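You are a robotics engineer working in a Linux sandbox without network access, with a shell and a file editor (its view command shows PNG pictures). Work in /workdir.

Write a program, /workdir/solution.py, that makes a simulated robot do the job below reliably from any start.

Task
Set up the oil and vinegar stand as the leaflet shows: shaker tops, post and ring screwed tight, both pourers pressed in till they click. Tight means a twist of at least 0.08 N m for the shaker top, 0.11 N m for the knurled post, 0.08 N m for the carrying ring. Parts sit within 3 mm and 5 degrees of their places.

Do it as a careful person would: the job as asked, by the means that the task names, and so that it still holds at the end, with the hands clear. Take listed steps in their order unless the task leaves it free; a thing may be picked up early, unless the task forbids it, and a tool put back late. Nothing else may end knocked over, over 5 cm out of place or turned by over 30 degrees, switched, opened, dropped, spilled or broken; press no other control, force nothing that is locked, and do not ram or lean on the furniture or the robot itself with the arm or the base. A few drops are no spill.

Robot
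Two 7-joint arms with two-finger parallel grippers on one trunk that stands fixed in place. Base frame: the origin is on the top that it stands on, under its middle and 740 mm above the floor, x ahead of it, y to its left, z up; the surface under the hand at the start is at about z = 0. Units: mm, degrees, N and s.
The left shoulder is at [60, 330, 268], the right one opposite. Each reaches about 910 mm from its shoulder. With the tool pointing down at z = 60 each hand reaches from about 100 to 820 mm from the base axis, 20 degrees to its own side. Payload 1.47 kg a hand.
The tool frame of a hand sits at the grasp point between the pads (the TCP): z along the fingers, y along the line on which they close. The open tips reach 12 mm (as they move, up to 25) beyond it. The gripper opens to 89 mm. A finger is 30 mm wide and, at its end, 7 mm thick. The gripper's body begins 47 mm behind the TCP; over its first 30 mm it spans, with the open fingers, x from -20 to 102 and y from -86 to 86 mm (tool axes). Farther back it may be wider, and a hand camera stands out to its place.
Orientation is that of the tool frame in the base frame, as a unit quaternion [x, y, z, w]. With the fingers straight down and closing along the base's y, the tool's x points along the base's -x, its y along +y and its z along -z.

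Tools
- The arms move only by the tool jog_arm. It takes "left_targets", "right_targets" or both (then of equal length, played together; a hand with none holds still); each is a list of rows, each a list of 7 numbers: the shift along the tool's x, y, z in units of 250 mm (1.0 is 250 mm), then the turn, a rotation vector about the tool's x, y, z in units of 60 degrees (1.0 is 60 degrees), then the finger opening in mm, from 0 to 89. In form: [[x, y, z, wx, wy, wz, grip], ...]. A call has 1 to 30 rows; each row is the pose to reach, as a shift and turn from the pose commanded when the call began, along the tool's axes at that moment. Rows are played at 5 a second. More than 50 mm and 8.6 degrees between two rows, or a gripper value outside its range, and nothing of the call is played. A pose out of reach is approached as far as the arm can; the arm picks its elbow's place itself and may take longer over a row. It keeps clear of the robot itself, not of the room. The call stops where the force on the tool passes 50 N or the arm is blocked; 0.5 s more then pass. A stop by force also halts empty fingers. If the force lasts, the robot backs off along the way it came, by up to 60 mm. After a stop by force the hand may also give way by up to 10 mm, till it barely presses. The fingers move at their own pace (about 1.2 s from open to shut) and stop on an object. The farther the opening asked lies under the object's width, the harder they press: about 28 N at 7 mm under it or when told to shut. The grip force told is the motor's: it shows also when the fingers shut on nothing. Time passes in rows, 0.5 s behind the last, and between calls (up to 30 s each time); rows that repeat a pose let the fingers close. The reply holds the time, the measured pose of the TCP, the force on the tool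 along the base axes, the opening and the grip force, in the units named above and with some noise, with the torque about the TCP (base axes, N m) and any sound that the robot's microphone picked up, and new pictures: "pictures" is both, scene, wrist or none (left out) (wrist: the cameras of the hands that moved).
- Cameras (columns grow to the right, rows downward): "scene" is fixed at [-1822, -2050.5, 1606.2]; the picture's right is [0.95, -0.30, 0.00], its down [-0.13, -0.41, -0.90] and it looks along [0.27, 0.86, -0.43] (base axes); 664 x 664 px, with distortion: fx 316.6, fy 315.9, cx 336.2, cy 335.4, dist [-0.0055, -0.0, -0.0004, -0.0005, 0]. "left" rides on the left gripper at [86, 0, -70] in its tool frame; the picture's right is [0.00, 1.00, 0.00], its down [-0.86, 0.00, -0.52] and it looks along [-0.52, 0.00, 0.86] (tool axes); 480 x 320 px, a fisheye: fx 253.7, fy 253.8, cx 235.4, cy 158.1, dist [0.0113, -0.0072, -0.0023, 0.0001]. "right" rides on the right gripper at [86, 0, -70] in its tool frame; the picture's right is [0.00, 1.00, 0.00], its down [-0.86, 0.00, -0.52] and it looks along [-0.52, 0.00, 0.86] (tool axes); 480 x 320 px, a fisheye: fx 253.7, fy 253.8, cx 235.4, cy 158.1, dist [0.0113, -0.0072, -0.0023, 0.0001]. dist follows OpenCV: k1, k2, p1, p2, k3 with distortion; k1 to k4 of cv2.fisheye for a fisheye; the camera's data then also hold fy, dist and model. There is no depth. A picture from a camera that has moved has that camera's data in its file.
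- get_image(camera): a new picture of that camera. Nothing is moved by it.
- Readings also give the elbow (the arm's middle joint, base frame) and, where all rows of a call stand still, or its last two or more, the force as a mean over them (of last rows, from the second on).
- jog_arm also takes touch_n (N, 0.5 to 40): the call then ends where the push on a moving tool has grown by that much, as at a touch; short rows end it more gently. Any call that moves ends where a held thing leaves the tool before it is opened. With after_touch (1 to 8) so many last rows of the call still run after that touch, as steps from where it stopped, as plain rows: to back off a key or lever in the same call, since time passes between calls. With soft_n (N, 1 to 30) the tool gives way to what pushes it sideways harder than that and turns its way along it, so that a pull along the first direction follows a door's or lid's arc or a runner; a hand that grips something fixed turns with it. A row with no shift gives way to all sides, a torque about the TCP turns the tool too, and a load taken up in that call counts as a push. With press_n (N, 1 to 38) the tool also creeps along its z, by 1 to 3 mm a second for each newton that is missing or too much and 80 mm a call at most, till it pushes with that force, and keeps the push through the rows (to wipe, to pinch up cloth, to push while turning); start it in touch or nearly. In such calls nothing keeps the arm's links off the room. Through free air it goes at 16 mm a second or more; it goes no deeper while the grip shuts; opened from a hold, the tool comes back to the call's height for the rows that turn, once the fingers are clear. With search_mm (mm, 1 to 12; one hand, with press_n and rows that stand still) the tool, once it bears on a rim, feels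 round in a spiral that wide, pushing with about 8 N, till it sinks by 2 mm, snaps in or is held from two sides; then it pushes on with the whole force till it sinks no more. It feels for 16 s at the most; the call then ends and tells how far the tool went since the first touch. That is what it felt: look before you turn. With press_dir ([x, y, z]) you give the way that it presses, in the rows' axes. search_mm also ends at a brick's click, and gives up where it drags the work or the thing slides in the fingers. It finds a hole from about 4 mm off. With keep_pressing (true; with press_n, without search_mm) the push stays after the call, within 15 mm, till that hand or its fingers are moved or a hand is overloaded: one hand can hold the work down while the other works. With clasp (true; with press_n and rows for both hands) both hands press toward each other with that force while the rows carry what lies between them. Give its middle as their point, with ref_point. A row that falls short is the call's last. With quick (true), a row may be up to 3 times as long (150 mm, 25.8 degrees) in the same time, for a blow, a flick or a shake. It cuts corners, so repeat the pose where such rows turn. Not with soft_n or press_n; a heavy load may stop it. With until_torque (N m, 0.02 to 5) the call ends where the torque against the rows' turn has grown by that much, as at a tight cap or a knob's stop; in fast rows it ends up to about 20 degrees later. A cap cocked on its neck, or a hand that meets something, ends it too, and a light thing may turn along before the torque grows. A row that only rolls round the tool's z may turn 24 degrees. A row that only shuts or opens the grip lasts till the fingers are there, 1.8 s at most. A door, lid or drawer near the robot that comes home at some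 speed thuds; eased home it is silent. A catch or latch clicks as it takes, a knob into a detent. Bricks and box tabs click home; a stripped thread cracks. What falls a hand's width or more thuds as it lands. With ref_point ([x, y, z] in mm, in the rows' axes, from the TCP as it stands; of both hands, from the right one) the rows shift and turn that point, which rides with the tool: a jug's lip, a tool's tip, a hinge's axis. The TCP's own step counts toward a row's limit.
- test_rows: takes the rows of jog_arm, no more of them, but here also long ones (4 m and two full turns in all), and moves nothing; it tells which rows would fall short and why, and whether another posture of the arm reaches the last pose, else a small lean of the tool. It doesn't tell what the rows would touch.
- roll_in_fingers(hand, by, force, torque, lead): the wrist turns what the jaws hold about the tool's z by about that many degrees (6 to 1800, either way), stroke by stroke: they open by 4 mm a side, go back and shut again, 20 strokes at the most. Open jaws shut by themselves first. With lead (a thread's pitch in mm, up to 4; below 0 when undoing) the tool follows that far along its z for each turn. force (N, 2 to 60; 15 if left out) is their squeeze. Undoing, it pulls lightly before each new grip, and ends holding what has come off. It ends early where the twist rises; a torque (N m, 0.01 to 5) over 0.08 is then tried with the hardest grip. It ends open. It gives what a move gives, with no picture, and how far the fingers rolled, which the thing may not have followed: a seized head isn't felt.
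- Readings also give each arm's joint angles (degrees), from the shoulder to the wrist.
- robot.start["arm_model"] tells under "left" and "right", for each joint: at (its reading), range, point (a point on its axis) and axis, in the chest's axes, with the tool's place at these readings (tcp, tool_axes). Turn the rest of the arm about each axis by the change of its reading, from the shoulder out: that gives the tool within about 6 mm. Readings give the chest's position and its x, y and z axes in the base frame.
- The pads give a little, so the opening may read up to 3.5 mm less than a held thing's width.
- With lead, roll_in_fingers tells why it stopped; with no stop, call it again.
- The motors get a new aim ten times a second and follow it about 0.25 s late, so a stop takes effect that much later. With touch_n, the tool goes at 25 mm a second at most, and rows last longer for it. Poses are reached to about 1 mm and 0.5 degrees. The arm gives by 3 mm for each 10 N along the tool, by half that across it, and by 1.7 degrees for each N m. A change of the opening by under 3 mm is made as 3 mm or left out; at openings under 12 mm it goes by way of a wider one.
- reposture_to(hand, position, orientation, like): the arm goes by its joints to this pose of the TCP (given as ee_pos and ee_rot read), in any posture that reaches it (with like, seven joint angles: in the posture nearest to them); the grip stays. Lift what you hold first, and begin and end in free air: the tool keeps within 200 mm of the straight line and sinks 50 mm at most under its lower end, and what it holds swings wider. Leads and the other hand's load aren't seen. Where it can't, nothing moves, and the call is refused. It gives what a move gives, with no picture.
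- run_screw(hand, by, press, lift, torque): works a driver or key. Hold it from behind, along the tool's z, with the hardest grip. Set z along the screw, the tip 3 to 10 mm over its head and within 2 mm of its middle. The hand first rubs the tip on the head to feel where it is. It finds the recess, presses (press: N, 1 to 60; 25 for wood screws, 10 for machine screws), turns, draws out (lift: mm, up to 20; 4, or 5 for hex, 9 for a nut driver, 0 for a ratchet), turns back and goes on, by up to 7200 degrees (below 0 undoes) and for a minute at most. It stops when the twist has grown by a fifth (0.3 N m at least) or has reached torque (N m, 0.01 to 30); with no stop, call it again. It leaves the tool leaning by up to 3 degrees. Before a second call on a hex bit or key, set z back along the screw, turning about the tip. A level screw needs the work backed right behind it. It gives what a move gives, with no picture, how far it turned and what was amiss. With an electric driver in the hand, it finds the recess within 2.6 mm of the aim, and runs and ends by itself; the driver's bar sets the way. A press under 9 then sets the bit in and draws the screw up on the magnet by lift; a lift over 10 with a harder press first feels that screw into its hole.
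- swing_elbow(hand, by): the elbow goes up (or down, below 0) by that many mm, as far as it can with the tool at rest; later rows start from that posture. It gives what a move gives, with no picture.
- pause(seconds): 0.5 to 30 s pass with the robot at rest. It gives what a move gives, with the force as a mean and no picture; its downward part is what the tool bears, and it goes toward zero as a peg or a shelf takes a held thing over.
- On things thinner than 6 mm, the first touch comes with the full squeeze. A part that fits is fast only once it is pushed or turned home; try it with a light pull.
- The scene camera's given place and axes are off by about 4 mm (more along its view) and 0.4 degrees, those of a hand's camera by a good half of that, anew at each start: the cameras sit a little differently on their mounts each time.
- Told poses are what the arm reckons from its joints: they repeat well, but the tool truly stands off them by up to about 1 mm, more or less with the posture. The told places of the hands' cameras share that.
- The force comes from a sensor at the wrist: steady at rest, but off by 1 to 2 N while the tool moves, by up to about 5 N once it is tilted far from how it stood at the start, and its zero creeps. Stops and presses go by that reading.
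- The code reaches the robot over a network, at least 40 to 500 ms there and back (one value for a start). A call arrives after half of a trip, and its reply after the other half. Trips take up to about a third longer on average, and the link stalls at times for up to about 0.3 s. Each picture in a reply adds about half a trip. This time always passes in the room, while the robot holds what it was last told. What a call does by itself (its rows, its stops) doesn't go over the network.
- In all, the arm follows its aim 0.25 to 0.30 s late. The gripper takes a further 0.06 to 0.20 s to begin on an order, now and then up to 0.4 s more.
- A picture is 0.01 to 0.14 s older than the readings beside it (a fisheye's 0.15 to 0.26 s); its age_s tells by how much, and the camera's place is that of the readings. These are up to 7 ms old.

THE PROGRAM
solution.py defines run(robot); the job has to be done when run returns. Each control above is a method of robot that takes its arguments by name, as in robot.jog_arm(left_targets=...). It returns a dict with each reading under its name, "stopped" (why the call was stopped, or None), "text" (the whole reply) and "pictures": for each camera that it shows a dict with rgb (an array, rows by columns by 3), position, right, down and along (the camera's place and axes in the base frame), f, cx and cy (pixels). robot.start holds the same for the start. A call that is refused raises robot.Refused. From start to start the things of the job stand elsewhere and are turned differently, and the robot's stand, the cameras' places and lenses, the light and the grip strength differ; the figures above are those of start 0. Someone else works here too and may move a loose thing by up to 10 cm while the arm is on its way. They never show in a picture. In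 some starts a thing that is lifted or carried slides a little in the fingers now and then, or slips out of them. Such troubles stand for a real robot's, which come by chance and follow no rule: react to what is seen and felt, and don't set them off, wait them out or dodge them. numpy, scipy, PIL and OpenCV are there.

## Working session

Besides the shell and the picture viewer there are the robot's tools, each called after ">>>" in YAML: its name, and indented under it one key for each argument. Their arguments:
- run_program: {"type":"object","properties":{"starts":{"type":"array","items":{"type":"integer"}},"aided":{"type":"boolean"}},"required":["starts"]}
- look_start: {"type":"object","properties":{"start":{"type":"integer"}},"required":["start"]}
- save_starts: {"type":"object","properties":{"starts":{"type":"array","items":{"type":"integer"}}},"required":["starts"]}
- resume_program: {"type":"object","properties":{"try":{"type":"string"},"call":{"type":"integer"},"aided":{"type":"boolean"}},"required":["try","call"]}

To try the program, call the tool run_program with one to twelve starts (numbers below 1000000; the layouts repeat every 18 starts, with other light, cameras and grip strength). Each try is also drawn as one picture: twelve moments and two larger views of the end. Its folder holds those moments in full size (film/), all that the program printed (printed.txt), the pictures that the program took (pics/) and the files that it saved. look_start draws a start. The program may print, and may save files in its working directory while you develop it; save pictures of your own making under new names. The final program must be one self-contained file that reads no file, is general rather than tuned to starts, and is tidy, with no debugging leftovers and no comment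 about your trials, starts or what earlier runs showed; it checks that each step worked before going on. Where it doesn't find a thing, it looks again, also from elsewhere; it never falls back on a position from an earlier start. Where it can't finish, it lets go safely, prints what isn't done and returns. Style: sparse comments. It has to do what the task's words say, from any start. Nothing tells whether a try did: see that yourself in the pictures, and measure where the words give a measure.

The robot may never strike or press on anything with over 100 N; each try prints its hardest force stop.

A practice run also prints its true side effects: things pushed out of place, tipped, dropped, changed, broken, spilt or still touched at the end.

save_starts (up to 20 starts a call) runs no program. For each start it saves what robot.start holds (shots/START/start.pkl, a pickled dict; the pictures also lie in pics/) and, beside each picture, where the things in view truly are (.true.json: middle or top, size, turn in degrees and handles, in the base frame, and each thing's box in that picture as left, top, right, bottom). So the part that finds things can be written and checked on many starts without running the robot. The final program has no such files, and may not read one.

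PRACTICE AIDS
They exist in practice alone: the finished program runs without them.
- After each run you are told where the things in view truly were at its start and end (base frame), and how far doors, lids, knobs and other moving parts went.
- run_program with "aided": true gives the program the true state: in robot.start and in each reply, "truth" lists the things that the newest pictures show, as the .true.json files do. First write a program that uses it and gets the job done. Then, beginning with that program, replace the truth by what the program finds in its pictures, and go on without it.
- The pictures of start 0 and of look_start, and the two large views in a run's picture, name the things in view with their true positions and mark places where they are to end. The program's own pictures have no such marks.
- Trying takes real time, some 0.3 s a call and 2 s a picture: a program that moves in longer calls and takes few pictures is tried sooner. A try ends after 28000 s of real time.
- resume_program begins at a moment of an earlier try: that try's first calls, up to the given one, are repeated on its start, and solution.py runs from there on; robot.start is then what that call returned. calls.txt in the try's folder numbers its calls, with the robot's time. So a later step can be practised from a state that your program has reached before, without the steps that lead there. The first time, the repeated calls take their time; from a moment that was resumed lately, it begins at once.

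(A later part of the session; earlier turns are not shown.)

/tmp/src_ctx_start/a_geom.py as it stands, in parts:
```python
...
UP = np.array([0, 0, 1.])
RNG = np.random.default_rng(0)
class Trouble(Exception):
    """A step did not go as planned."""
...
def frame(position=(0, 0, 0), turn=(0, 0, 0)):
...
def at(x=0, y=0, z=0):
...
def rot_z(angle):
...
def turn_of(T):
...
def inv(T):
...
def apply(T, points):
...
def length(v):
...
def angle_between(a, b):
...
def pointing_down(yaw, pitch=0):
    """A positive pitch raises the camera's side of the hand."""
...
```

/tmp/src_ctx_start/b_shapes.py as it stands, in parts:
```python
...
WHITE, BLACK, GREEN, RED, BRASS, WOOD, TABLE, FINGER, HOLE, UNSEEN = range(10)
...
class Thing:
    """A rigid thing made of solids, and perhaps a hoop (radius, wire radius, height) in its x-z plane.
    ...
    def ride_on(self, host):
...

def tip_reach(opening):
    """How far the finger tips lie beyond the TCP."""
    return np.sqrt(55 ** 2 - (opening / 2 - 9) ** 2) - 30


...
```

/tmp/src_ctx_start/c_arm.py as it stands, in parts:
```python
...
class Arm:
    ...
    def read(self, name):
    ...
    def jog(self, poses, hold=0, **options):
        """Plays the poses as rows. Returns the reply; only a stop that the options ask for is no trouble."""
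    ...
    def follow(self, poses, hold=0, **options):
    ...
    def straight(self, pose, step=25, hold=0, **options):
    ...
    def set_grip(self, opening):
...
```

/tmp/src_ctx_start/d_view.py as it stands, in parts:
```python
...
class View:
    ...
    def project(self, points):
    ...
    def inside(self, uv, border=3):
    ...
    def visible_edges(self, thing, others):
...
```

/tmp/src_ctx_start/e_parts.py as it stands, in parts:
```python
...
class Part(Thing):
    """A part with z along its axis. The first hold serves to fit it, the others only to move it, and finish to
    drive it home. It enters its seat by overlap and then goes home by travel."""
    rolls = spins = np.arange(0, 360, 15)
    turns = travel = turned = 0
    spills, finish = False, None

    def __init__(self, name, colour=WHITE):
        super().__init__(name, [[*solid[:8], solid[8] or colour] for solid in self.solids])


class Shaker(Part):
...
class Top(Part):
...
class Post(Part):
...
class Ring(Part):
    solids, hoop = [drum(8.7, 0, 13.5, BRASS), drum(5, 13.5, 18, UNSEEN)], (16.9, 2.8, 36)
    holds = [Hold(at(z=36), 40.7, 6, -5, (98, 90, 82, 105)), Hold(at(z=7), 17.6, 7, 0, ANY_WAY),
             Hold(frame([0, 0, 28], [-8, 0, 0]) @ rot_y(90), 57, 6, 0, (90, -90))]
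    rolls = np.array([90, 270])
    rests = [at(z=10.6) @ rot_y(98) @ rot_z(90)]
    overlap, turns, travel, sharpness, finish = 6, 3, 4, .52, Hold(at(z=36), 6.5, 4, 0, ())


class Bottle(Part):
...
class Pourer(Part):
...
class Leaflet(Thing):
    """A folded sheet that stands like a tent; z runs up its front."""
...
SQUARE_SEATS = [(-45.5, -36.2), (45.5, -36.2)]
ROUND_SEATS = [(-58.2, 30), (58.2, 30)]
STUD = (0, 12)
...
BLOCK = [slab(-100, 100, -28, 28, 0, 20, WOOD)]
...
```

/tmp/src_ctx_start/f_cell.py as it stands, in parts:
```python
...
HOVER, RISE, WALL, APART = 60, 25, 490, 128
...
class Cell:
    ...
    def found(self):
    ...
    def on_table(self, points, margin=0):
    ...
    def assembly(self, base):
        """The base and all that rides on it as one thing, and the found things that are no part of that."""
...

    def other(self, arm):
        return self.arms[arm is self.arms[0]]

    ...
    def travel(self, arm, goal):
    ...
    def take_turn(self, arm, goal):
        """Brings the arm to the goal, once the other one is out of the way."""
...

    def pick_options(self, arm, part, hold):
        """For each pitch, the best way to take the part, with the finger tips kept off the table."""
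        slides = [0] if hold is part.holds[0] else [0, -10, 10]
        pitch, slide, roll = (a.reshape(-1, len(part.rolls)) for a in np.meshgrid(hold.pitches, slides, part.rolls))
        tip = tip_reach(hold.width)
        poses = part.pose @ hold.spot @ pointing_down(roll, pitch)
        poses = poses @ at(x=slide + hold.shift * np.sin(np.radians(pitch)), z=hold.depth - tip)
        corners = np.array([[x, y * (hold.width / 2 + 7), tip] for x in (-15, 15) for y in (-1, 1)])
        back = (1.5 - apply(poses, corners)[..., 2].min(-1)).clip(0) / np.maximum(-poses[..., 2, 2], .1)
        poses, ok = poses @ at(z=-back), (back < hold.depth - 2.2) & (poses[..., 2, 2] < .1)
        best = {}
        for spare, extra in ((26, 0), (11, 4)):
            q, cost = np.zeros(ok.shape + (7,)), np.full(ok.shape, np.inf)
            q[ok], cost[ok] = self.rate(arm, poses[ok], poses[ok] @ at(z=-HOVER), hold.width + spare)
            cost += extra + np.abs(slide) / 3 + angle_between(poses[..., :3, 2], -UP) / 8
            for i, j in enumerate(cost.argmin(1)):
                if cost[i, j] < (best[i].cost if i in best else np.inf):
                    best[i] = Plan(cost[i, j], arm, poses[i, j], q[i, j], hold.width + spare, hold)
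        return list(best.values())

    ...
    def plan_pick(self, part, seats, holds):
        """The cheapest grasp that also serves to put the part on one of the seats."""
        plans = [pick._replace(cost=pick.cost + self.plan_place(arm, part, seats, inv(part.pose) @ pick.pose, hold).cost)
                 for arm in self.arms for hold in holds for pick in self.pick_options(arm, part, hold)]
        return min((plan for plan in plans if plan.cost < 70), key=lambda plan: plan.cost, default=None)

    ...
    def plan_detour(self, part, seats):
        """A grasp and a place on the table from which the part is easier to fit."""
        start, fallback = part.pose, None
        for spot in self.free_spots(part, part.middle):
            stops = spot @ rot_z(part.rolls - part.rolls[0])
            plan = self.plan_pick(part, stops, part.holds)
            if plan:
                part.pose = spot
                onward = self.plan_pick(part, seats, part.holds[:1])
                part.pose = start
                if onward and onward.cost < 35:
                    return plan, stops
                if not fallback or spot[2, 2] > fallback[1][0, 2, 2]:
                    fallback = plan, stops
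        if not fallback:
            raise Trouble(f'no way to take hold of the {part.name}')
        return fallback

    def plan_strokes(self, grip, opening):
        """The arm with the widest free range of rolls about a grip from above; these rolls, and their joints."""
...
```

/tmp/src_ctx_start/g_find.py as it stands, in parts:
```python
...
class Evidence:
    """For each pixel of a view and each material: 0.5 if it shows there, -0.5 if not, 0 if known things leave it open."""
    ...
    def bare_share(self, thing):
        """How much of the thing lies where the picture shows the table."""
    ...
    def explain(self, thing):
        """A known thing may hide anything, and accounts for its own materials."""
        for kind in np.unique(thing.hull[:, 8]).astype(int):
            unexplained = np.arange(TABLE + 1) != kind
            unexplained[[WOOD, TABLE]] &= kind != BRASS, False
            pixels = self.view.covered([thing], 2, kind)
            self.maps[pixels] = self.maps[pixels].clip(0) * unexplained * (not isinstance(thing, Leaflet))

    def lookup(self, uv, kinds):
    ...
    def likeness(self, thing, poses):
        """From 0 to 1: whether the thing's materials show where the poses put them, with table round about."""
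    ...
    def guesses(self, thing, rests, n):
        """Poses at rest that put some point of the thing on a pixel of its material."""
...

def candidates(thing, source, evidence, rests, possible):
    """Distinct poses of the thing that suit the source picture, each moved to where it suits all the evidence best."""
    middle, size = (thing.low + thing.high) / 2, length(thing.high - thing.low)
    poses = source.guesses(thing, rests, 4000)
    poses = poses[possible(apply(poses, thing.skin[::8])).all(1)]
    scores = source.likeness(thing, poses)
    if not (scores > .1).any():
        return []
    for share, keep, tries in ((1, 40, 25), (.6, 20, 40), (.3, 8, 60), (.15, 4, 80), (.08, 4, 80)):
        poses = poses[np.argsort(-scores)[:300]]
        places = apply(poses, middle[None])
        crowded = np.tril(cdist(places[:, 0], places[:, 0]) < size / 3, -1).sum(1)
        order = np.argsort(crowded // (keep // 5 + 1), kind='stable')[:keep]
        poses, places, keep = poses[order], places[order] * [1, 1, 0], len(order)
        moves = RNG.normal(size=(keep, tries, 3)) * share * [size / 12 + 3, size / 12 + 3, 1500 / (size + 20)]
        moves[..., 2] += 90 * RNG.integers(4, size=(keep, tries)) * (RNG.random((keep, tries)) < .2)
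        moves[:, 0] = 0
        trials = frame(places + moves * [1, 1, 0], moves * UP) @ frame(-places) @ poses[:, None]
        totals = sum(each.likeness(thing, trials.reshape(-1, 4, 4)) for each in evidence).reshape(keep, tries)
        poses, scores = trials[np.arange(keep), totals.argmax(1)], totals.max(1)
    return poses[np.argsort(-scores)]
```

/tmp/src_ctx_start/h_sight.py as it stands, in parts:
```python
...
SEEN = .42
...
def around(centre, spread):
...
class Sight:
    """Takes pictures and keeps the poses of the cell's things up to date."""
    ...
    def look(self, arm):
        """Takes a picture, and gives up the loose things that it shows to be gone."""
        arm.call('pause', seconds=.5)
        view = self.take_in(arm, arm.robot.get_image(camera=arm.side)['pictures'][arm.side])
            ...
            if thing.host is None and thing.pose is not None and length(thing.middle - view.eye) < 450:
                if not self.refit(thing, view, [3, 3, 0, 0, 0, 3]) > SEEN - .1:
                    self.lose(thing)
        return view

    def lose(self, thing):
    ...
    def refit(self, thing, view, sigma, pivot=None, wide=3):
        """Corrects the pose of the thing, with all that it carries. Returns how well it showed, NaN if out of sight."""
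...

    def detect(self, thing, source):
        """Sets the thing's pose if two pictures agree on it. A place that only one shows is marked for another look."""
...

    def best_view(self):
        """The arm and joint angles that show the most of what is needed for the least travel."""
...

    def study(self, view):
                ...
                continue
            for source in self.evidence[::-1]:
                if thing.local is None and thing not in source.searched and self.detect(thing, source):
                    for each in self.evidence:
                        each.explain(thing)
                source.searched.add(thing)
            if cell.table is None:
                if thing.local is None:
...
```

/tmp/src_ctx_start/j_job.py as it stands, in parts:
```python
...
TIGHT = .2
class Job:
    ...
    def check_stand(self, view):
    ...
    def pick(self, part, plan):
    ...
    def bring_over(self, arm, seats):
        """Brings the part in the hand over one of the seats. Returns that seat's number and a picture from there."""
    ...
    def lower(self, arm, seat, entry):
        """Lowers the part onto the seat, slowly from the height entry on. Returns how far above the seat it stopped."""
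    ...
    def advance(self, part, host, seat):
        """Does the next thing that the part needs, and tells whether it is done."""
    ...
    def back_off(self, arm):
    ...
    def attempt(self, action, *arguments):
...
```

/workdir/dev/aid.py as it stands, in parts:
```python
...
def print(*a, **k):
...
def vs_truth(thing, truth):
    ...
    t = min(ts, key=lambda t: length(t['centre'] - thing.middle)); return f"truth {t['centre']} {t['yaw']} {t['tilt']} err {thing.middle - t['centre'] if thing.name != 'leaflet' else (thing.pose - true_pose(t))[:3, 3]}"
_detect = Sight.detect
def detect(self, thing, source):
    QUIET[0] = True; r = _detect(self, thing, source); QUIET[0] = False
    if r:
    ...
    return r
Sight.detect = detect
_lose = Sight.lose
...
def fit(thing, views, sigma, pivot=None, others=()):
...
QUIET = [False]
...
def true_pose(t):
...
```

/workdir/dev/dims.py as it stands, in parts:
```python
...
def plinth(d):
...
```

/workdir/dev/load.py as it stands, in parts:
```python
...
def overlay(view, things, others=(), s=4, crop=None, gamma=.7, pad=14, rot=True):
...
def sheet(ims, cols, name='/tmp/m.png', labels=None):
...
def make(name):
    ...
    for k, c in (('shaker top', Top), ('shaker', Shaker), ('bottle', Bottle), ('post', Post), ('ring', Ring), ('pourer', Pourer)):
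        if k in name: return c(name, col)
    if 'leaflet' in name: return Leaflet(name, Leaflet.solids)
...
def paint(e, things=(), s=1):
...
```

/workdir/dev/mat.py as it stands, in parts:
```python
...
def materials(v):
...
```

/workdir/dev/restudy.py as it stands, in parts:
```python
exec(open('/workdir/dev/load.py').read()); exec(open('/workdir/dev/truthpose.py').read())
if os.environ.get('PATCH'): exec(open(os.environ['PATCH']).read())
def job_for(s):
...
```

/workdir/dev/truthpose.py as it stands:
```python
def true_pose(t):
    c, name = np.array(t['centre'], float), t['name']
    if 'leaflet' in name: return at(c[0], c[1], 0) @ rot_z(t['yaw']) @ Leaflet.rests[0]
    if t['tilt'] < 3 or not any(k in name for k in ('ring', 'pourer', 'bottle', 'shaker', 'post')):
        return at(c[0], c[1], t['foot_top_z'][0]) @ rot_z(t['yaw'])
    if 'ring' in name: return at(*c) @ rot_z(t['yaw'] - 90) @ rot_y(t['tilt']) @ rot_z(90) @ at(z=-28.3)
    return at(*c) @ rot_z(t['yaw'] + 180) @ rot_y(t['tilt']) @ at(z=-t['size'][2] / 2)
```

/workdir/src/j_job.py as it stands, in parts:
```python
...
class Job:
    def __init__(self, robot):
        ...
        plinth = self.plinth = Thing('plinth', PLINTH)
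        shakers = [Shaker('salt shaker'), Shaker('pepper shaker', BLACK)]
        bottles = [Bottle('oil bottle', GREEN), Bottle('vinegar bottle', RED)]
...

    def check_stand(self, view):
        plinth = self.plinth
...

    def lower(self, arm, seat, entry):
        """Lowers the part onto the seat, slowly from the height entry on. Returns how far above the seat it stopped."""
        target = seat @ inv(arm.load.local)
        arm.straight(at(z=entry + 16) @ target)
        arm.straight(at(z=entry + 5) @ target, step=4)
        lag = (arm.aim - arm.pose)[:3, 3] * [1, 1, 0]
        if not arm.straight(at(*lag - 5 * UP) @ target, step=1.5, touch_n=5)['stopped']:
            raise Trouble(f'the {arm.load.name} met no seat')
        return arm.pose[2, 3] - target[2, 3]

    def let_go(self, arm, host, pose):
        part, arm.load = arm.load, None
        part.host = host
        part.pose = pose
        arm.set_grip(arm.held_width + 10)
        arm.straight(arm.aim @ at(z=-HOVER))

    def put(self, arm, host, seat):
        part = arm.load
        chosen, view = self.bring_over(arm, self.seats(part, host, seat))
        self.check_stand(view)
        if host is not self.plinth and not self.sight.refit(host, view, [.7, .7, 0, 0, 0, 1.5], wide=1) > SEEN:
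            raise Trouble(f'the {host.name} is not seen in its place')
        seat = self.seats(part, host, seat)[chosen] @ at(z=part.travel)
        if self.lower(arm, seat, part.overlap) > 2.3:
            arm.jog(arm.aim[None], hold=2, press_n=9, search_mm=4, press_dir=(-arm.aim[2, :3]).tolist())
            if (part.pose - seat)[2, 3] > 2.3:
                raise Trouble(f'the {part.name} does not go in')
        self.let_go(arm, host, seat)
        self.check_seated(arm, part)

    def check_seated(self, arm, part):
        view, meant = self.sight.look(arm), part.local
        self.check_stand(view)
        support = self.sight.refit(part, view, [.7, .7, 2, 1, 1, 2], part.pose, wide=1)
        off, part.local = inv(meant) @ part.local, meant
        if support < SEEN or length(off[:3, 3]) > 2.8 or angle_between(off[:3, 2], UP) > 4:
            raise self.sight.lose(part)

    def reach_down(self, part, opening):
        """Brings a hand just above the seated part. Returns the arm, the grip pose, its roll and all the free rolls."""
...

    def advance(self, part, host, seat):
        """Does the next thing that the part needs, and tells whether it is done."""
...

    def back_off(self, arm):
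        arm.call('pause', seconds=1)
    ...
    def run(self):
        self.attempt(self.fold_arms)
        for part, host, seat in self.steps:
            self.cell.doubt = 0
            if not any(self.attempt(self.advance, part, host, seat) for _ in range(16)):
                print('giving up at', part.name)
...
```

```bash
cd /workdir && python - <<'EOF'
import re
def sub(f, a, b, n=1):
    s = open(f).read(); assert s.count(a) >= 1, (f, a); open(f, 'w').write(s.replace(a, b) if n == 0 else s.replace(a, b, n))
open('/tmp/sub.py', 'w').write('''def sub(f, a, b, n=1):
    f = '/workdir/' + f
    s = open(f).read(); assert s.count(a) >= 1, (f, a); assert n == 0 or s.count(a) == 1, ('many', f, a); open(f, 'w').write(s.replace(a, b))
''')
exec(open('/tmp/sub.py').read())

# relief
sub('src/b_shapes.py', '''def tip_reach(opening):''', '''class Ground:
    """The table with things on it, as a map of heights."""

    def __init__(self, things):
        self.heights = np.zeros((2000, 2000), np.float32)
        for points in sorted((p for thing in things for p in apply(thing.pose, thing.shell)), key=lambda p: p[:, 2].max()):
            cv2.fillConvexPoly(self.heights, cv2.convexHull(np.int32(points[:, :2] + 1000)), points[:, 2].max())

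    def depth(self, points):
        """How far the points lie under the surface."""
        x, y = np.moveaxis(np.int32(points[..., :2] + 1000).clip(0, 1999), -1, 0)
        return self.heights[y, x] - points[..., 2]

    def settle(self, thing, poses):
        return at(z=self.depth(apply(poses, thing.skin)).max(-1) + 1) @ poses


def tip_reach(opening):''')
sub('src/f_cell.py', '''    def other(self, arm):''', '''    def ground(self, without):
        return Ground([self.trunk, *(thing for thing in self.assembly(without)[1] if not isinstance(thing.host, Arm))])

    def other(self, arm):''')
sub('src/f_cell.py', '''"""For each pitch, the best way to take the part, with the finger tips kept off the table."""''', '''"""For each pitch, the best way to take the part, with the finger tips kept off the ground."""''')
sub('src/f_cell.py', '''back = (1.5 - apply(poses, corners)[..., 2].min(-1)).clip(0)''', '''back = (1.5 + ground.depth(apply(poses, corners)).max(-1)).clip(0)''')
sub('src/f_cell.py', '''    def pick_options(self, arm, part, hold):''', '''    def pick_options(self, arm, part, hold, ground):''')
sub('src/f_cell.py', '''        plans = [pick._replace(''', '''        ground = self.ground(part)
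        plans = [pick._replace(''')
sub('src/f_cell.py', '''self.pick_options(arm, part, hold)]''', '''self.pick_options(arm, part, hold, ground)]''')
sub('src/f_cell.py', '''        if not fallback:
            raise Trouble(f'no way to take hold of the {part.name}')
        return fallback''', '''        return fallback or (None, None)''')

# candidates
sub('src/g_find.py', '''def candidates(thing, source, evidence, rests, possible):
    """Distinct poses of the thing that suit the source picture, each moved to where it suits all the evidence best."""
    middle, size = (thing.low + thing.high) / 2, length(thing.high - thing.low)
    poses = source.guesses(thing, rests, 4000)
    poses = poses[possible(apply(poses, thing.skin[::8])).all(1)]
''', '''def candidates(thing, source, evidence, rests, possible, ground=None):
    """Distinct poses of the thing that suit the source picture, each moved to where it suits all the evidence best.
    With a ground they may lean and lie on what stands there."""
    middle, size = (thing.low + thing.high) / 2, length(thing.high - thing.low)
    if ground:
        rests = frame(turn=RNG.normal(0, 15, (300, 3))) @ np.array(rests)[RNG.integers(len(rests), size=300)]
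        rests = at(z=RNG.uniform(0, 22, 300) - apply(rests, thing.skin)[..., 2].min(1)) @ rests
    poses = source.guesses(thing, rests, 4000)
    poses = ground.settle(thing, poses) if ground else poses
    poses = poses[possible(apply(poses, thing.skin[::4]))]
''')
sub('src/g_find.py', '''        poses, places, keep = poses[order], places[order] * [1, 1, 0], len(order)
        moves = RNG.normal(size=(keep, tries, 3)) * share * [size / 12 + 3, size / 12 + 3, 1500 / (size + 20)]
        moves[..., 2] += 90 * RNG.integers(4, size=(keep, tries)) * (RNG.random((keep, tries)) < .2)
        moves[:, 0] = 0
        trials = frame(places + moves * [1, 1, 0], moves * UP) @ frame(-places) @ poses[:, None]
        totals = sum(each.likeness(thing, trials.reshape(-1, 4, 4)) for each in evidence).reshape(keep, tries)
''', '''        poses, places, keep = poses[order], places[order], len(order)
        shifts, turns = RNG.normal(size=(2, keep, tries, 3)) * share
        shifts *= (size / 12 + 3) * (1 - UP)
        turns *= 1500 / (size + 20) * (1 if ground else UP)
        turns[..., 2] += 90 * RNG.integers(4, size=(keep, tries)) * (RNG.random((keep, tries)) < .2)
        shifts[:, 0] = turns[:, 0] = 0
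        trials = frame(places + shifts, turns * UP) @ frame(turn=turns * (1 - UP)) @ frame(-places) @ poses[:, None]
        trials = ground.settle(thing, trials) if ground else trials
        totals = sum(each.likeness(thing, trials.reshape(-1, 4, 4)) for each in evidence).reshape(keep, tries)
        totals *= possible(apply(trials, thing.skin[::4]))
''')
s = open('src/h_sight.py').read()
a, b = s.index('    def detect('), s.index('    def best_view(')
s = s[:a] + '''    def confirm(self, thing, pose, evidence, lean):
        """Gives the thing a pose near to this one if its edges show there, and bare table at each of its marks."""
        whole, others = self.cell.assembly(thing)
        whole.pose, turn = pose, 300 / length(whole.high - whole.low)
        views = [each.view for each in evidence[-5:]]
        support = fit(whole, views, [3, 3, 3 * lean, turn * lean, turn * lean, turn], others=others)
        marks = apply(whole.pose, whole.solids[whole.solids[:, 8] == TABLE, :3])
        bare = np.any([each.lookup(each.view.project(marks), TABLE) > .2 for each in self.evidence], 0)
        thing.local = whole.pose if support > thing.sharpness and bare.all() else None
        return thing.local is not None

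    def detect(self, thing, source, lean):
        """Sets the thing's pose if two pictures agree on it. A place that only one shows is marked for another look."""
        whole, ground = self.cell.assembly(thing)[0], self.cell.ground(thing)
        rests = thing.rests if thing.handled or len(self.evidence) > 12 else thing.rests[:1]

        def possible(points):
            sunk = np.mean((ground.depth(points) > 2) & (points[..., 2] > 0), -1)
            return self.cell.on_table(points).all(-1) & (sunk < .3) & (points[..., 2].min(-1) < 45)

        for pose in candidates(whole, source, self.evidence[-10:], rests, possible, ground if lean else None):
            scores = np.array([each.likeness(whole, pose[None])[0] for each in self.evidence])
            if (scores > .35).sum() > 1:
                if self.confirm(thing, pose, [each for each, score in zip(self.evidence, scores) if score > .25], lean):
                    return True
            elif scores.max() > .45:
                self.need += around(pose[:3, 3], 50) * self.need.sum() / 4
        return False

    def recall(self, part):
        """Tries the part on its seat, where its material may not stand out."""
        if part.base.host is None and isinstance(part.base, Part) or part.base.pose is None:
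            return False
        seat = part.base.pose @ part.seat @ at(z=part.travel / 2)
        near = [each for each in self.evidence if length(each.view.eye - seat[:3, 3]) < 450
                and each.view.inside(each.view.project(seat[:3, 3]), 20)]
        return len(near) > 1 and any(self.confirm(part, seat @ rot_z(spin), near, True) for spin in part.guises)

''' + s[b:]
s = s.replace('''            for source in self.evidence[::-1]:
                if thing.local is None and thing not in source.searched and self.detect(thing, source):
                    for each in self.evidence:
                        each.explain(thing)
                source.searched.add(thing)
''', '''            leans = (False, True)[:1 + (isinstance(thing, Part) and len(self.evidence) > (3 if thing.handled else 15))]
            tasks = [(source, lean) for lean in leans for source in self.evidence[::-1] if (thing, lean) not in source.searched]
            for source, lean in tasks:
                source.searched.add((thing, lean))
            if thing.handled and self.recall(thing) or any(self.detect(thing, *task) for task in tasks):
                for each in self.evidence:
                    each.explain(thing)
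''')
s = s.replace("if not self.refit(thing, view, [3, 3, 0, 0, 0, 3]) > SEEN - .1:", "if self.refit(thing, view, [3, 3, 0, 0, 0, 3]) < SEEN - .1:")
open('src/h_sight.py', 'w').write(s)

sub('src/e_parts.py', '''    """A part with z along its axis. The first hold serves to fit it, the others only to move it, and finish to
    drive it home. It enters its seat by overlap and then goes home by travel."""
    rolls = spins = np.arange(0, 360, 15)
    turns = travel = turned = 0
    spills, finish = False, None

    def __init__(self, name, colour=WHITE):
        super().__init__(name, [[*solid[:8], solid[8] or colour] for solid in self.solids])
''', '''    """A part with z along its axis and a seat on its base. The first hold serves to fit it, the others only to move
    it, and finish to drive it home. It enters its seat by overlap and then goes home by travel.
    Its guises are the turns about its axis in which it looks different."""
    rolls = spins = np.arange(0, 360, 15)
    turns = travel = turned = 0
    spills, finish, guises = False, None, [0]

    def __init__(self, name, base, seat, colour=WHITE):
        super().__init__(name, [[*solid[:8], solid[8] or colour] for solid in self.solids])
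        self.base, self.seat = base, seat
''')
sub('src/e_parts.py', '''    rolls = np.array([90, 270])
''', '''    rolls, guises = np.array([90, 270]), range(0, 180, 15)
''')

s = open('src/j_job.py').read()
a, b = s.index("        shakers = ["), s.index("    def check_stand")
s = s[:a] + '''        shakers = [Shaker('salt shaker', plinth, at(*SQUARE_SEATS[0], 20)),
                   Shaker('pepper shaker', plinth, at(*SQUARE_SEATS[1], 20), BLACK)]
        bottles = [Bottle('oil bottle', plinth, at(*ROUND_SEATS[0], 20), GREEN),
                   Bottle('vinegar bottle', plinth, at(*ROUND_SEATS[1], 20), RED)]
        post = Post('knurled post', plinth, at(*STUD, 20))
        self.parts = [*shakers, *(Top('shaker top', shaker, at(z=48)) for shaker in shakers),
                      post, Ring('carrying ring', post, at(z=130)),
                      *bottles, *(Pourer('pourer', bottle, at(z=100)) for bottle in bottles)]
        self.cell.things = [plinth, Leaflet('leaflet', Leaflet.solids), Thing('block', BLOCK),
                            *sorted(self.parts, key=lambda part: -np.prod(part.high - part.low))]
        self.stops = None

    def seats(self, part):
        pose = part.base.pose @ part.seat @ at(z=part.travel)
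        pose[:3, :3] = self.plinth.pose[:3, :3]
        return pose @ rot_z(part.spins)

    def is_seated(self, part):
        off = inv(self.seats(part)[0]) @ part.pose
        return length(off[:2, 3]) < 2.8 and -part.travel - 6 < off[2, 3] < 2.8 and angle_between(off[:3, 2], UP) < 4

''' + s[b:]
a, b = s.index("    def lower("), s.index("    def advance(")
s = s[:a] + '''    def lower(self, arm, seat, entry):
        """Lowers the part till it touches, slowly from the height entry above the seat on."""
        target = seat @ inv(arm.load.local)
        arm.straight(at(z=entry + 16) @ target)
        if arm.straight(at(z=entry + 5) @ target, step=4, touch_n=7)['stopped']:
            return
        lag = (arm.aim - arm.pose)[:3, 3] * [1, 1, 0]
        if not arm.straight(at(*lag - 8 * UP) @ target, step=1.5, touch_n=5)['stopped']:
            raise Trouble(f'the {arm.load.name} met no seat')

    def let_go(self, arm, host, pose):
        part, arm.load = arm.load, None
        part.host = host
        part.pose = pose
        arm.set_grip(arm.held_width + 10)
        arm.straight(arm.aim @ at(z=-HOVER))

    def put(self, arm):
        part, base = arm.load, arm.load.base
        chosen, view = self.bring_over(arm, self.seats(part))
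        self.check_stand(view)
        if base is not self.plinth and not self.sight.refit(base, view, [.7, .7, 0, 0, 0, 1.5], wide=1) > SEEN:
            raise Trouble(f'the {base.name} is not seen in its place')
        seat = self.seats(part)[chosen]
        self.lower(arm, seat, part.overlap)
        for search in ({}, {'search_mm': 4}):
            if (part.pose - seat)[2, 3] > 2.3:
                arm.jog(arm.aim[None], hold=4, press_n=9, press_dir=(-arm.aim[2, :3]).tolist(), **search)
        if (part.pose - seat)[2, 3] > 2.3:
            raise Trouble(f'the {part.name} does not go in')
        self.let_go(arm, base, seat)
        self.check_seated(arm, part)

    def check_seated(self, arm, part):
        view, meant = self.sight.look(arm), part.local
        self.check_stand(view)
        if self.sight.refit(part, view, [.7, .7, 2, 1, 1, 2], part.pose, wide=1) < SEEN or not self.is_seated(part):
            raise self.sight.lose(part)
        part.local = meant

    def reach_down(self, part, opening):
        """Brings a hand just above the seated part. Returns the arm, the grip pose, its roll and all the free rolls."""
        hold, ring = part.finish, isinstance(part, Ring)
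        from_above = hold.spot @ pointing_down(0) @ at(z=hold.depth - tip_reach(hold.width))
        arm, rolls, joints = self.cell.plan_strokes(part.pose @ from_above, opening)
        first = np.argmax(rolls % 180 == 0) if ring else 0 if part.turns else len(rolls) // 2
        arm.set_grip(opening)
        self.cell.take_turn(arm, joints[first])
        view, place = self.sight.look(arm), part.local[:3, 3]
        self.check_stand(view)
        if self.sight.refit(part, view, [1.2, 1.2, 0, 0, 0, 3 * ring], wide=1) < SEEN:
            raise self.sight.lose(part)
        grip = part.pose @ from_above
        part.local[:3, 3] = place
        arm.straight(grip @ rot_z(rolls[first]) @ at(z=-45))
        if arm.straight(grip @ rot_z(rolls[first]), step=5, touch_n=7)['stopped']:
            raise Trouble(f'the hand met something at the {part.name}')
        return arm, grip, rolls[first], rolls

    def press(self, part):
        """Presses on the collar with the finger tips, astride the spout, till it clicks."""
        arm = self.reach_down(part, part.finish.width)[0]
        start, zero, arm.heard = arm.aim, arm.read('wrist_force'), ''
        for depth in np.arange(4, 40, 1.5):
            arm.straight(start @ at(z=depth))
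            force = arm.read('wrist_force') - zero
            if 'snap' in arm.heard or force[2] > 41:
                break
            start = at(*.15 * force[:2]) @ start
        arm.straight(start @ at(z=-HOVER), step=10)
        if 'snap' not in arm.heard:
            raise Trouble('the pourer does not click')
        part.local = part.local @ at(z=-part.travel)
        self.check_seated(arm, part)

    def screw(self, part):
        ring, width, total = isinstance(part, Ring), part.finish.width, 360 * part.turns
        opening = 56 if ring else width + 12
        arm, grip, roll, rolls = self.reach_down(part, opening)
        if ring and not part.turned:
            roll = self.square_up(arm, part, roll, rolls)
        while True:
            zero, idle = arm.read('wrist_force'), arm.read('wrist_torque')[2]
            arm.set_grip(0)
            if abs(arm.width - width) > 3.5:
                raise self.sight.lose(part)
            grip = at(*.1 * (arm.read('wrist_force') - zero)[:2]) @ grip
            span = rolls[-1] - roll
            fast = np.clip(total - 60 - part.turned, 0, span)
            angles = np.r_[np.linspace(0, fast, int(fast / 22) + 2), np.linspace(fast, span, int((span - fast) / 4) + 2)]
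            angles = np.unique(angles)[1:]
            sunk = (np.minimum(part.turned + angles, total) - min(part.turned, total)) * part.travel / total
            reply = arm.follow(grip @ rot_z(roll + angles) @ at(z=sunk), until_torque=TIGHT)
            tight = reply['stopped'] or arm.read('wrist_torque')[2] - idle > .8 * TIGHT
            done = (turn_of(inv(grip @ rot_z(roll)) @ arm.pose)[2] + 10) % 360 - 10
            sunk = np.interp(done, angles, sunk)
            part.turned += done
            part.local = part.local @ rot_z(-done) @ at(z=-sunk)
            grip = grip @ at(z=sunk)
            arm.set_grip(opening)
            if tight or part.turned > total + 400:
                break
            end, roll = roll + done, (rolls[0] + (roll + done - rolls[0]) % 180 if ring else rolls[0])
            arm.follow(grip @ rot_z(np.linspace(end, roll, int((end - roll) / 22) + 2)[1:]))
        arm.straight(arm.aim @ at(z=-HOVER))
        if not tight or part.turned < total - 100:
            raise Trouble(f'the {part.name} is not tight')
        self.check_seated(arm, part)

    def square_up(self, arm, ring, roll, rolls):
        """The ring ends as it stood when the thread took it, so it is eased up and set in line with the stand."""
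        skew = (turn_of(inv(self.plinth.pose) @ ring.pose)[2] + 90) % 180 - 92
        turn = min((a for a in (skew, skew - 180, skew + 180) if rolls[0] <= roll + a < rolls[-1]), key=abs, default=0)
        arm.set_grip(0)
        arm.straight(arm.aim @ at(z=-2.5), step=.35)
        arm.straight(arm.aim @ rot_z(turn))
        arm.straight(arm.aim @ at(z=2.9), step=1)
        ring.local = ring.local @ rot_z(-turn)
        return roll + turn

''' + s[b:]
a, b = s.index("    def advance("), s.index("    def back_off(")
s = s[:a] + '''    def advance(self, part):
        """Does the next thing that the part needs, and tells whether it is done."""
        cell = self.cell
        self.sight.search()
        if isinstance(part.host, Arm):
            arm = part.host
            if self.stops is None:
                self.put(arm)
                return part.finish is None
            stop = self.stops[self.bring_over(arm, self.stops)[0]]
            self.lower(arm, stop, 0)
            self.let_go(arm, None, stop)
        elif part.host is None and self.is_seated(part):
            part.ride_on(part.base)
            part.local[:3] = (part.seat @ at(z=part.travel * (not part.turned)) @ rot_z(turn_of(part.local)[2]))[:3]
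            return part.finish is None
        elif part.host is None:
            seats = self.seats(part)
            plan, self.stops = cell.plan_pick(part, seats, part.holds[:1]), None
            if not plan:
                plan, self.stops = cell.plan_detour(part, seats)
            if not plan:
                self.sight.lose(part)
                raise Trouble(f'no way to take hold of the {part.name}')
            self.pick(part, plan)
        else:
            self.screw(part) if part.turns else self.press(part)
            return True
        return False

''' + s[b:]
s = s.replace("for part, host, seat in self.steps:", "for part in self.parts:").replace("self.attempt(self.advance, part, host, seat)", "self.attempt(self.advance, part)")
open('src/j_job.py', 'w').write(s)
sub('dev/load.py', "return c(name, col)", "return c(name, None, None, col)")
sub('dev/aid.py', '''_detect = Sight.detect
def detect(self, thing, source):
    QUIET[0] = True; r = _detect(self, thing, source); QUIET[0] = False''', '''_detect = Sight.confirm
def detect(self, thing, pose, evidence, lean):
    QUIET[0] = True; r = _detect(self, thing, pose, evidence, lean); QUIET[0] = False
    if r and thing.handled: print('refound', thing.name, lean, len(self.evidence), thing.middle, np.round(angle_between(thing.pose[:3, 2], UP)), vs_truth(thing, [t for e in self.evidence[::-1] for t in e.view.truth]))''')
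sub('dev/aid.py', "Sight.detect = detect", "Sight.confirm = detect")
EOF
dev/build.sh aid; (python dev/restudy.py 028 > /tmp/o1.txt &  python dev/restudy.py 029 030 > /tmp/o2.txt; wait); cat /tmp/o1.txt /tmp/o2.txt | sed 's/shaker top MISSING/TOP-/g; s/pourer MISSING/POU-/g'
```

```text
1569 solution.py
028_start10 6 11s plinth@2:2 leaflet@5:2 block@2:2 bottle@2:2 bottle@2:4 shaker@6:1 shaker@2:2 post@4:1 ring@4:2 pourer@6:1 pourer@6:1 top@6:3 top@6:3
028_start11 6 9s plinth@2:1 leaflet@6:2 block@2:3 bottle@2:2 bottle@2:2 shaker@2:2 shaker@2:2 post@2:1 ring@2:2 pourer@2:4 pourer@3:2 top@3:1 top@6:1
028_start12 11 13s plinth@2:2 leaflet@6:4 block@3:1 bottle@2:5 bottle@2:1 shaker@2:3 shaker@2:3 post@4:1 ring@4:2 pourer@4:1 pourer@4:3 top@4:4 TOP-
028_start13 5 6s plinth@2:1 leaflet@5:2 block@2:5 bottle@2:0 bottle@2:2 shaker@2:2 shaker@2:2 post@2:2 ring@2:1 pourer@4:1 pourer@4:2 top@4:3 top@4:3
028_start14 11 21s plinth@2:2 leaflet MISSING block@7:4 bottle@2:1 bottle@2:1 shaker@2:1 shaker@2:1 post@7:2 ring@7:5 pourer@3:2 POU- TOP- TOP-
028_start15 11 18s plinth@2:1 leaflet MISSING block@2:3 bottle@2:1 bottle@2:2 shaker@2:2 shaker@2:3 post@2:1 ring@9:346!!! pourer@4:2 pourer@7:4 top@7:3 top@7:2
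028_start4 6 9s plinth@2:0 leaflet@6:2 block@3:1 bottle@2:2 bottle@2:1 shaker@2:1 shaker@2:0 post@3:1 ring@3:0 pourer@4:1 pourer@6:2 top@6:2 top@6:1
028_start5 11 14s plinth@2:2 leaflet@7:2 block@4:1 bottle@2:4 bottle@2:4 shaker@2:3 shaker@2:6 post@7:1 ring@10:2 pourer@4:3 POU- TOP- TOP-
028_start6 11 6s plinth@2:2 leaflet@3:1 block@3:3 bottle@2:1 bottle@2:1 shaker@2:4 shaker@2:2 post@4:1 ring@4:2 POU- POU- TOP- TOP-
028_start7 4 3s plinth@2:1 leaflet@3:1 block@2:1 bottle@2:3 bottle@2:2 shaker@2:1 shaker@2:2 post@2:2 ring@4:0 pourer@3:0 pourer@3:1 top@3:2 top@3:2
028_start8 7 7s plinth@2:1 leaflet@7:2 block@3:2 bottle@2:1 bottle@2:1 shaker@2:3 shaker@2:3 post@3:1 ring@3:2 pourer@4:3 pourer@4:3 top@4:2 top@7:2
028_start9 11 11s plinth@2:1 leaflet@11:2 block@4:2 bottle@3:3 bottle@2:0 shaker@3:1 shaker@3:6 post@6:2 ring@6:0 POU- POU- TOP- TOP-
029_start16 1 0s plinth MISSING leaflet MISSING block MISSING oil bottle MISSING vinegar bottle MISSING salt shaker MISSING pepper shaker MISSING knurled post MISSING carrying ring MISSING POU- POU- TOP- TOP-
029_start17 5 11s plinth@2:3 leaflet MISSING block@3:1 bottle@2:4 bottle@2:2 shaker@2:3 shaker@2:3 post@4:2 ring@4:2 pourer@3:2 pourer@4:4 top@4:3 top@5:3
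029_start23 7 11s plinth@2:3 leaflet@6:2 block@4:5 bottle@2:1 bottle@2:4 shaker@2:3 shaker@2:2 post@4:12!!! ring@7:3 pourer@4:4 pourer@7:6 top@7:1 top@7:3
029_start24 6 6s plinth@2:1 leaflet@3:2 block@2:4 bottle@2:2 bottle@2:1 shaker@2:2 shaker@2:2 post@6:3 ring@6:1 pourer@4:4 pourer@4:1 top@4:3 top@4:3
029_start27 8 15s plinth@2:1 leaflet MISSING block@6:1 bottle@2:4 bottle@2:2 shaker@3:1 shaker@3:5 post@6:1 ring@6:1 pourer@5:2 pourer@8:4 top@8:4 top@8:2
029_start30 7 14s plinth@2:1 leaflet MISSING block@3:14!!! bottle@2:3 bottle@2:1 shaker@3:2 shaker@2:2 post@4:2 ring@4:2 pourer@4:1 pourer@4:2 top@4:3 TOP-
030_start0 6 8s plinth@2:1 leaflet MISSING block@3:1 bottle@2:4 bottle@2:1 shaker@2:2 shaker@2:1 post@3:2 ring@3:1 pourer@2:3 pourer@3:1 top@3:4 top@3:3
030_start1 11 11s plinth@2:1 leaflet@3:1 block@5:1 bottle@2:2 bottle@2:1 shaker@2:3 shaker@2:2 post@5:8 ring@5:1 pourer@2:1 pourer@4:1 top@4:2 top@11:2
030_start2 6 12s plinth@2:1 leaflet MISSING block@2:2 bottle@6:0 bottle@5:2 shaker@4:2 shaker@6:3 post@2:3 ring@4:1 pourer@4:1 pourer@4:2 top@4:1 top@4:1
030_start3 11 16s plinth@2:2 leaflet@8:2 block@9:2 bottle@3:2 bottle@3:0 shaker@2:3 shaker@2:3 post@9:4 ring@9:2 pourer@2:3 pourer@11:1 top@11:1 top@11:2
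```

```bash
cd /workdir && cat > /tmp/t.py <<'EOF'
import sys; sys.argv = ['x']; __name__ = 'x'
exec(open('/workdir/dev/restudy.py').read())
job = job_for(15); vs = views('028_start15'); ims = []
for v in vs[:9]:
    v.evidence = Evidence(v, job.cell.found()); job.sight.study(v)
ring = job.parts[5]; print(ring.pose, ring.middle, inv(job.plinth.pose) @ np.r_[ring.middle, 1])
for v in vs[:9]:
    print(v.evidence.likeness(ring, ring.pose[None]), len(v.visible_edges(ring, [t for t in job.cell.found() if t is not ring])))
    ims.append(overlay(v, [ring], [t for t in job.cell.found()], s=3, crop=300, rot=False, pad=30))
sheet(ims, 5)
EOF
python /tmp/t.py
```

```text
[[  0.62  -0.11  -0.78 389.72]
 [ -0.78  -0.09  -0.61  42.98]
 [ -0.     0.99  -0.14  10.6 ]
 [  0.     0.     0.     1.  ]] [368.08  25.88   6.72] [ 41.62 123.04   6.72   1.  ]
[0.] 38
[0.] 35
[0.] 51
[0.] 47
[0.] 19
[0.] 16
[0.] 26
[0.] 11
[0.] 8
```

View /tmp/m.png

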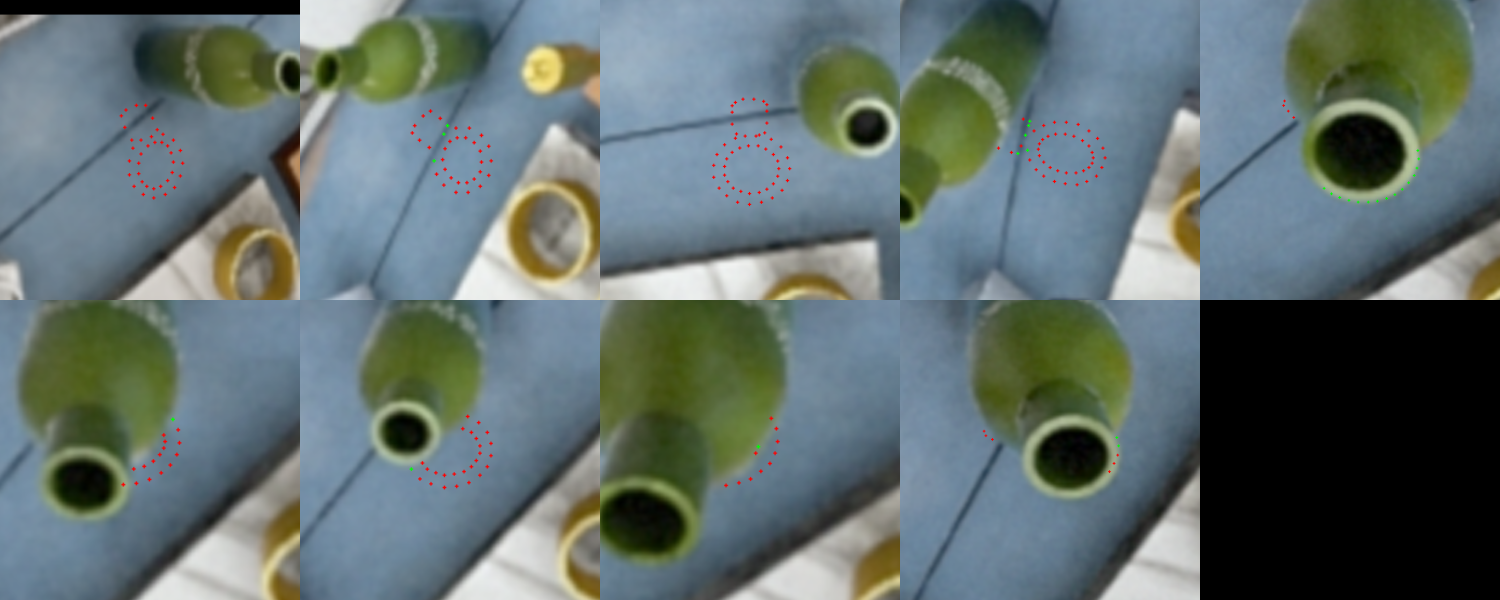

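```bash
cd /workdir && python - <<'EOF'
exec(open('/tmp/sub.py').read())
sub('src/h_sight.py', '''        support = fit(whole, views, [3, 3, 3 * lean, turn * lean, turn * lean, turn], others=others)
        marks = apply(whole.pose, whole.solids[whole.solids[:, 8] == TABLE, :3])
        bare = np.any([each.lookup(each.view.project(marks), TABLE) > .2 for each in self.evidence], 0)
        thing.local = whole.pose if support > thing.sharpness and bare.all() else None
        return thing.local is not None
''', '''        good = fit(whole, views, [3, 3, 3 * lean, turn * lean, turn * lean, turn], others=others) > thing.sharpness
        good = good and sum(each.bare_share(whole) > .6 for each in self.evidence[-10:]) < len(evidence)
        for mark in apply(whole.pose, whole.shell[whole.hull[:, 8] == TABLE]):
            if good and max(np.mean(each.lookup(each.view.project(mark), TABLE) > .2) for each in self.evidence) < .25:
                self.attend(mark[0])
                good = False
        thing.local = whole.pose if good else None
        return good

    def attend(self, place):
        self.need += around(place, 50) * self.need.sum() / 4
''')
sub('src/h_sight.py', "                self.need += around(pose[:3, 3], 50) * self.need.sum() / 4\n", "                self.attend(pose[:3, 3])\n")
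sub('src/g_find.py', '''        """A known thing may hide anything, and accounts for its own materials."""''', '''        """A known thing may hide anything. Other materials than its own count only before the plinth and the block."""''')
sub('src/g_find.py', "(not isinstance(thing, Leaflet))", "(not isinstance(thing, (Leaflet, Part)))")
EOF
dev/build.sh aid; (python dev/restudy.py 028 > /tmp/o1.txt &  python dev/restudy.py 029 030 > /tmp/o2.txt; wait); cat /tmp/o1.txt /tmp/o2.txt | sed 's/shaker top MISSING/TOP-/g; s/pourer MISSING/POU-/g' | grep -v start16
```

```text
1575 solution.py
028_start10 5 8s plinth@2:2 leaflet@5:2 block@2:2 bottle@2:2 bottle@2:4 shaker@3:8 shaker@2:2 post@4:1 ring@4:2 pourer@3:1 pourer@4:1 top@4:3 top@4:3
028_start11 6 6s plinth@2:1 leaflet@3:2 block@3:2 bottle@2:1 bottle@2:2 shaker@2:2 shaker@2:3 post@3:1 ring@3:2 pourer@2:4 pourer@3:2 top@3:1 top@6:1
028_start12 11 17s plinth@2:2 leaflet@8:4 block@3:1 bottle@2:6 bottle@2:1 shaker@2:3 shaker@2:3 post@4:2 ring@4:2 pourer@4:1 pourer@6:3 top@6:4 TOP-
028_start13 4 6s plinth@2:1 leaflet@4:2 block@3:2 bottle@2:1 bottle@2:2 shaker@2:4 shaker@2:2 post@3:1 ring@3:0 pourer@4:1 pourer@4:2 top@4:3 top@4:2
028_start14 11 17s plinth@2:2 leaflet MISSING block@7:5 bottle@2:1 bottle@2:1 shaker@2:1 shaker@2:2 post@7:1 ring@7:5 pourer@3:2 POU- TOP- TOP-
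028_start15 10 8s plinth@2:1 leaflet@3:2 block@2:3 bottle@2:1 bottle@2:1 shaker@2:3 shaker@2:3 post@2:0 ring@10:2 pourer@4:2 pourer@7:4 top@7:3 top@7:2
028_start4 6 7s plinth@2:0 leaflet@3:3 block@3:1 bottle@2:1 bottle@2:1 shaker@2:1 shaker@2:2 post@3:1 ring@3:1 pourer@4:1 pourer@6:7 top@6:2 top@6:1
028_start5 11 14s plinth@2:2 leaflet@6:2 block@4:2 bottle@2:4 bottle@2:2 shaker@2:4 shaker@2:6 post@7:1 ring@10:3 pourer@8:3 POU- TOP- TOP-
028_start6 11 10s plinth@2:2 leaflet@6:2 block@3:3 bottle@2:2 bottle@2:1 shaker@2:4 shaker@2:2 post@4:0 ring@4:1 POU- POU- TOP- TOP-
028_start7 4 7s plinth@2:1 leaflet@4:1 block@3:1 bottle@2:2 bottle@2:1 shaker@2:1 shaker@2:2 post@3:2 ring@4:1 pourer@2:1 pourer@3:2 top@3:2 top@3:2
028_start8 7 8s plinth@2:1 leaflet@7:2 block@2:6 bottle@2:1 bottle@2:2 shaker@2:4 shaker@2:2 post@2:2 ring@2:1 pourer@4:3 pourer@4:3 top@4:1 top@7:2
028_start9 11 7s plinth@2:1 leaflet@4:2 block@4:2 bottle@2:2 bottle@2:0 shaker@3:1 shaker@4:1 post@6:1 ring@6:0 POU- POU- TOP- TOP-
029_start17 5 7s plinth@2:3 leaflet@4:112!!! block@3:1 bottle@2:4 bottle@2:2 shaker@2:4 shaker@2:3 post@4:2 ring@4:2 pourer@4:2 pourer@4:4 top@4:3 top@5:3
029_start23 7 10s plinth@2:2 leaflet@6:2 block@4:1 bottle@2:1 bottle@2:4 shaker@2:3 shaker@2:2 post@4:4 ring@7:2 pourer@4:4 pourer@7:6 top@7:1 top@7:2
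029_start24 6 8s plinth@2:1 leaflet@6:1 block@3:16!!! bottle@2:2 bottle@2:1 shaker@2:3 shaker@2:2 post@6:3 ring@6:1 pourer@4:4 pourer@4:1 top@4:3 top@4:3
029_start27 8 14s plinth@2:1 leaflet MISSING block@6:1 bottle@2:4 bottle@2:2 shaker@3:1 shaker@3:5 post@6:1 ring@6:1 pourer@5:2 pourer@8:4 top@8:4 top@8:2
029_start30 7 7s plinth@2:1 leaflet@3:3 block@4:2 bottle@2:3 bottle@2:1 shaker@3:2 shaker@2:3 post@4:2 ring@4:2 pourer@4:1 pourer@4:2 top@4:3 TOP-
030_start0 6 7s plinth@2:1 leaflet MISSING block@3:1 bottle@2:3 bottle@2:1 shaker@2:1 shaker@2:2 post@3:2 ring@3:2 pourer@2:3 pourer@3:1 top@3:3 top@3:3
030_start1 12 21s plinth@2:1 leaflet@12:2 block@5:1 bottle@2:3 bottle@2:1 shaker@2:5 shaker@2:3 post@5:8 ring@5:1 pourer@2:1 pourer@4:1 top@4:2 top@12:1
030_start2 6 10s plinth@2:1 leaflet@5:1 block@2:2 bottle@6:0 bottle@5:2 shaker@4:2 shaker@6:3 post@2:3 ring@4:2 pourer@4:1 pourer@4:3 top@4:1 top@4:1
030_start3 11 18s plinth@2:3 leaflet@9:2 block@9:2 bottle@3:1 bottle@3:0 shaker@2:3 shaker@2:3 post@9:4 ring@9:2 pourer@2:3 pourer@11:0 top@11:0 top@11:2
```

```bash
cd /workdir && cat > /tmp/t.py <<'EOF'
import sys; sys.argv = ['x']; __name__ = 'x'
exec(open('/workdir/dev/restudy.py').read())
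ims = []
for run, ns in (('029_start17', [1, 3, 4]), ('030_start0', [4, 5, 6]), ('029_start27', [3, 5, 7]), ('030_start1', [1, 3, 4])):
    vs = views(run, ns); ts = [t for v in views(run) for t in v.truth if 'leaflet' in t['name']]; L = make('leaflet'); L.pose = true_pose(ts[0])
    for v in vs:
        e = Evidence(v, []); ims += [cv2.resize(overlay(v, [], s=1, rot=False), (330, 220)), cv2.resize(paint(e, [L]), (330, 220))]; print(run, e.likeness(L, L.pose[None]), e.bare_share(L))
sheet(ims, 6)
EOF
python /tmp/t.py
```

```text
029_start17 [0.51] 0.0
029_start17 [0.45] 0.0
029_start17 [0.55] 0.0
030_start0 [0.33] 0.2692307692307692
030_start0 [0.43] 0.0
030_start0 [0.47] 0.07692307692307693
029_start27 [0.] 0.0
029_start27 [0.] 0.0
029_start27 [0.55] 0.0
030_start1 [0.55] 0.0
030_start1 [0.75] 0.0
030_start1 [0.67] 0.0
```

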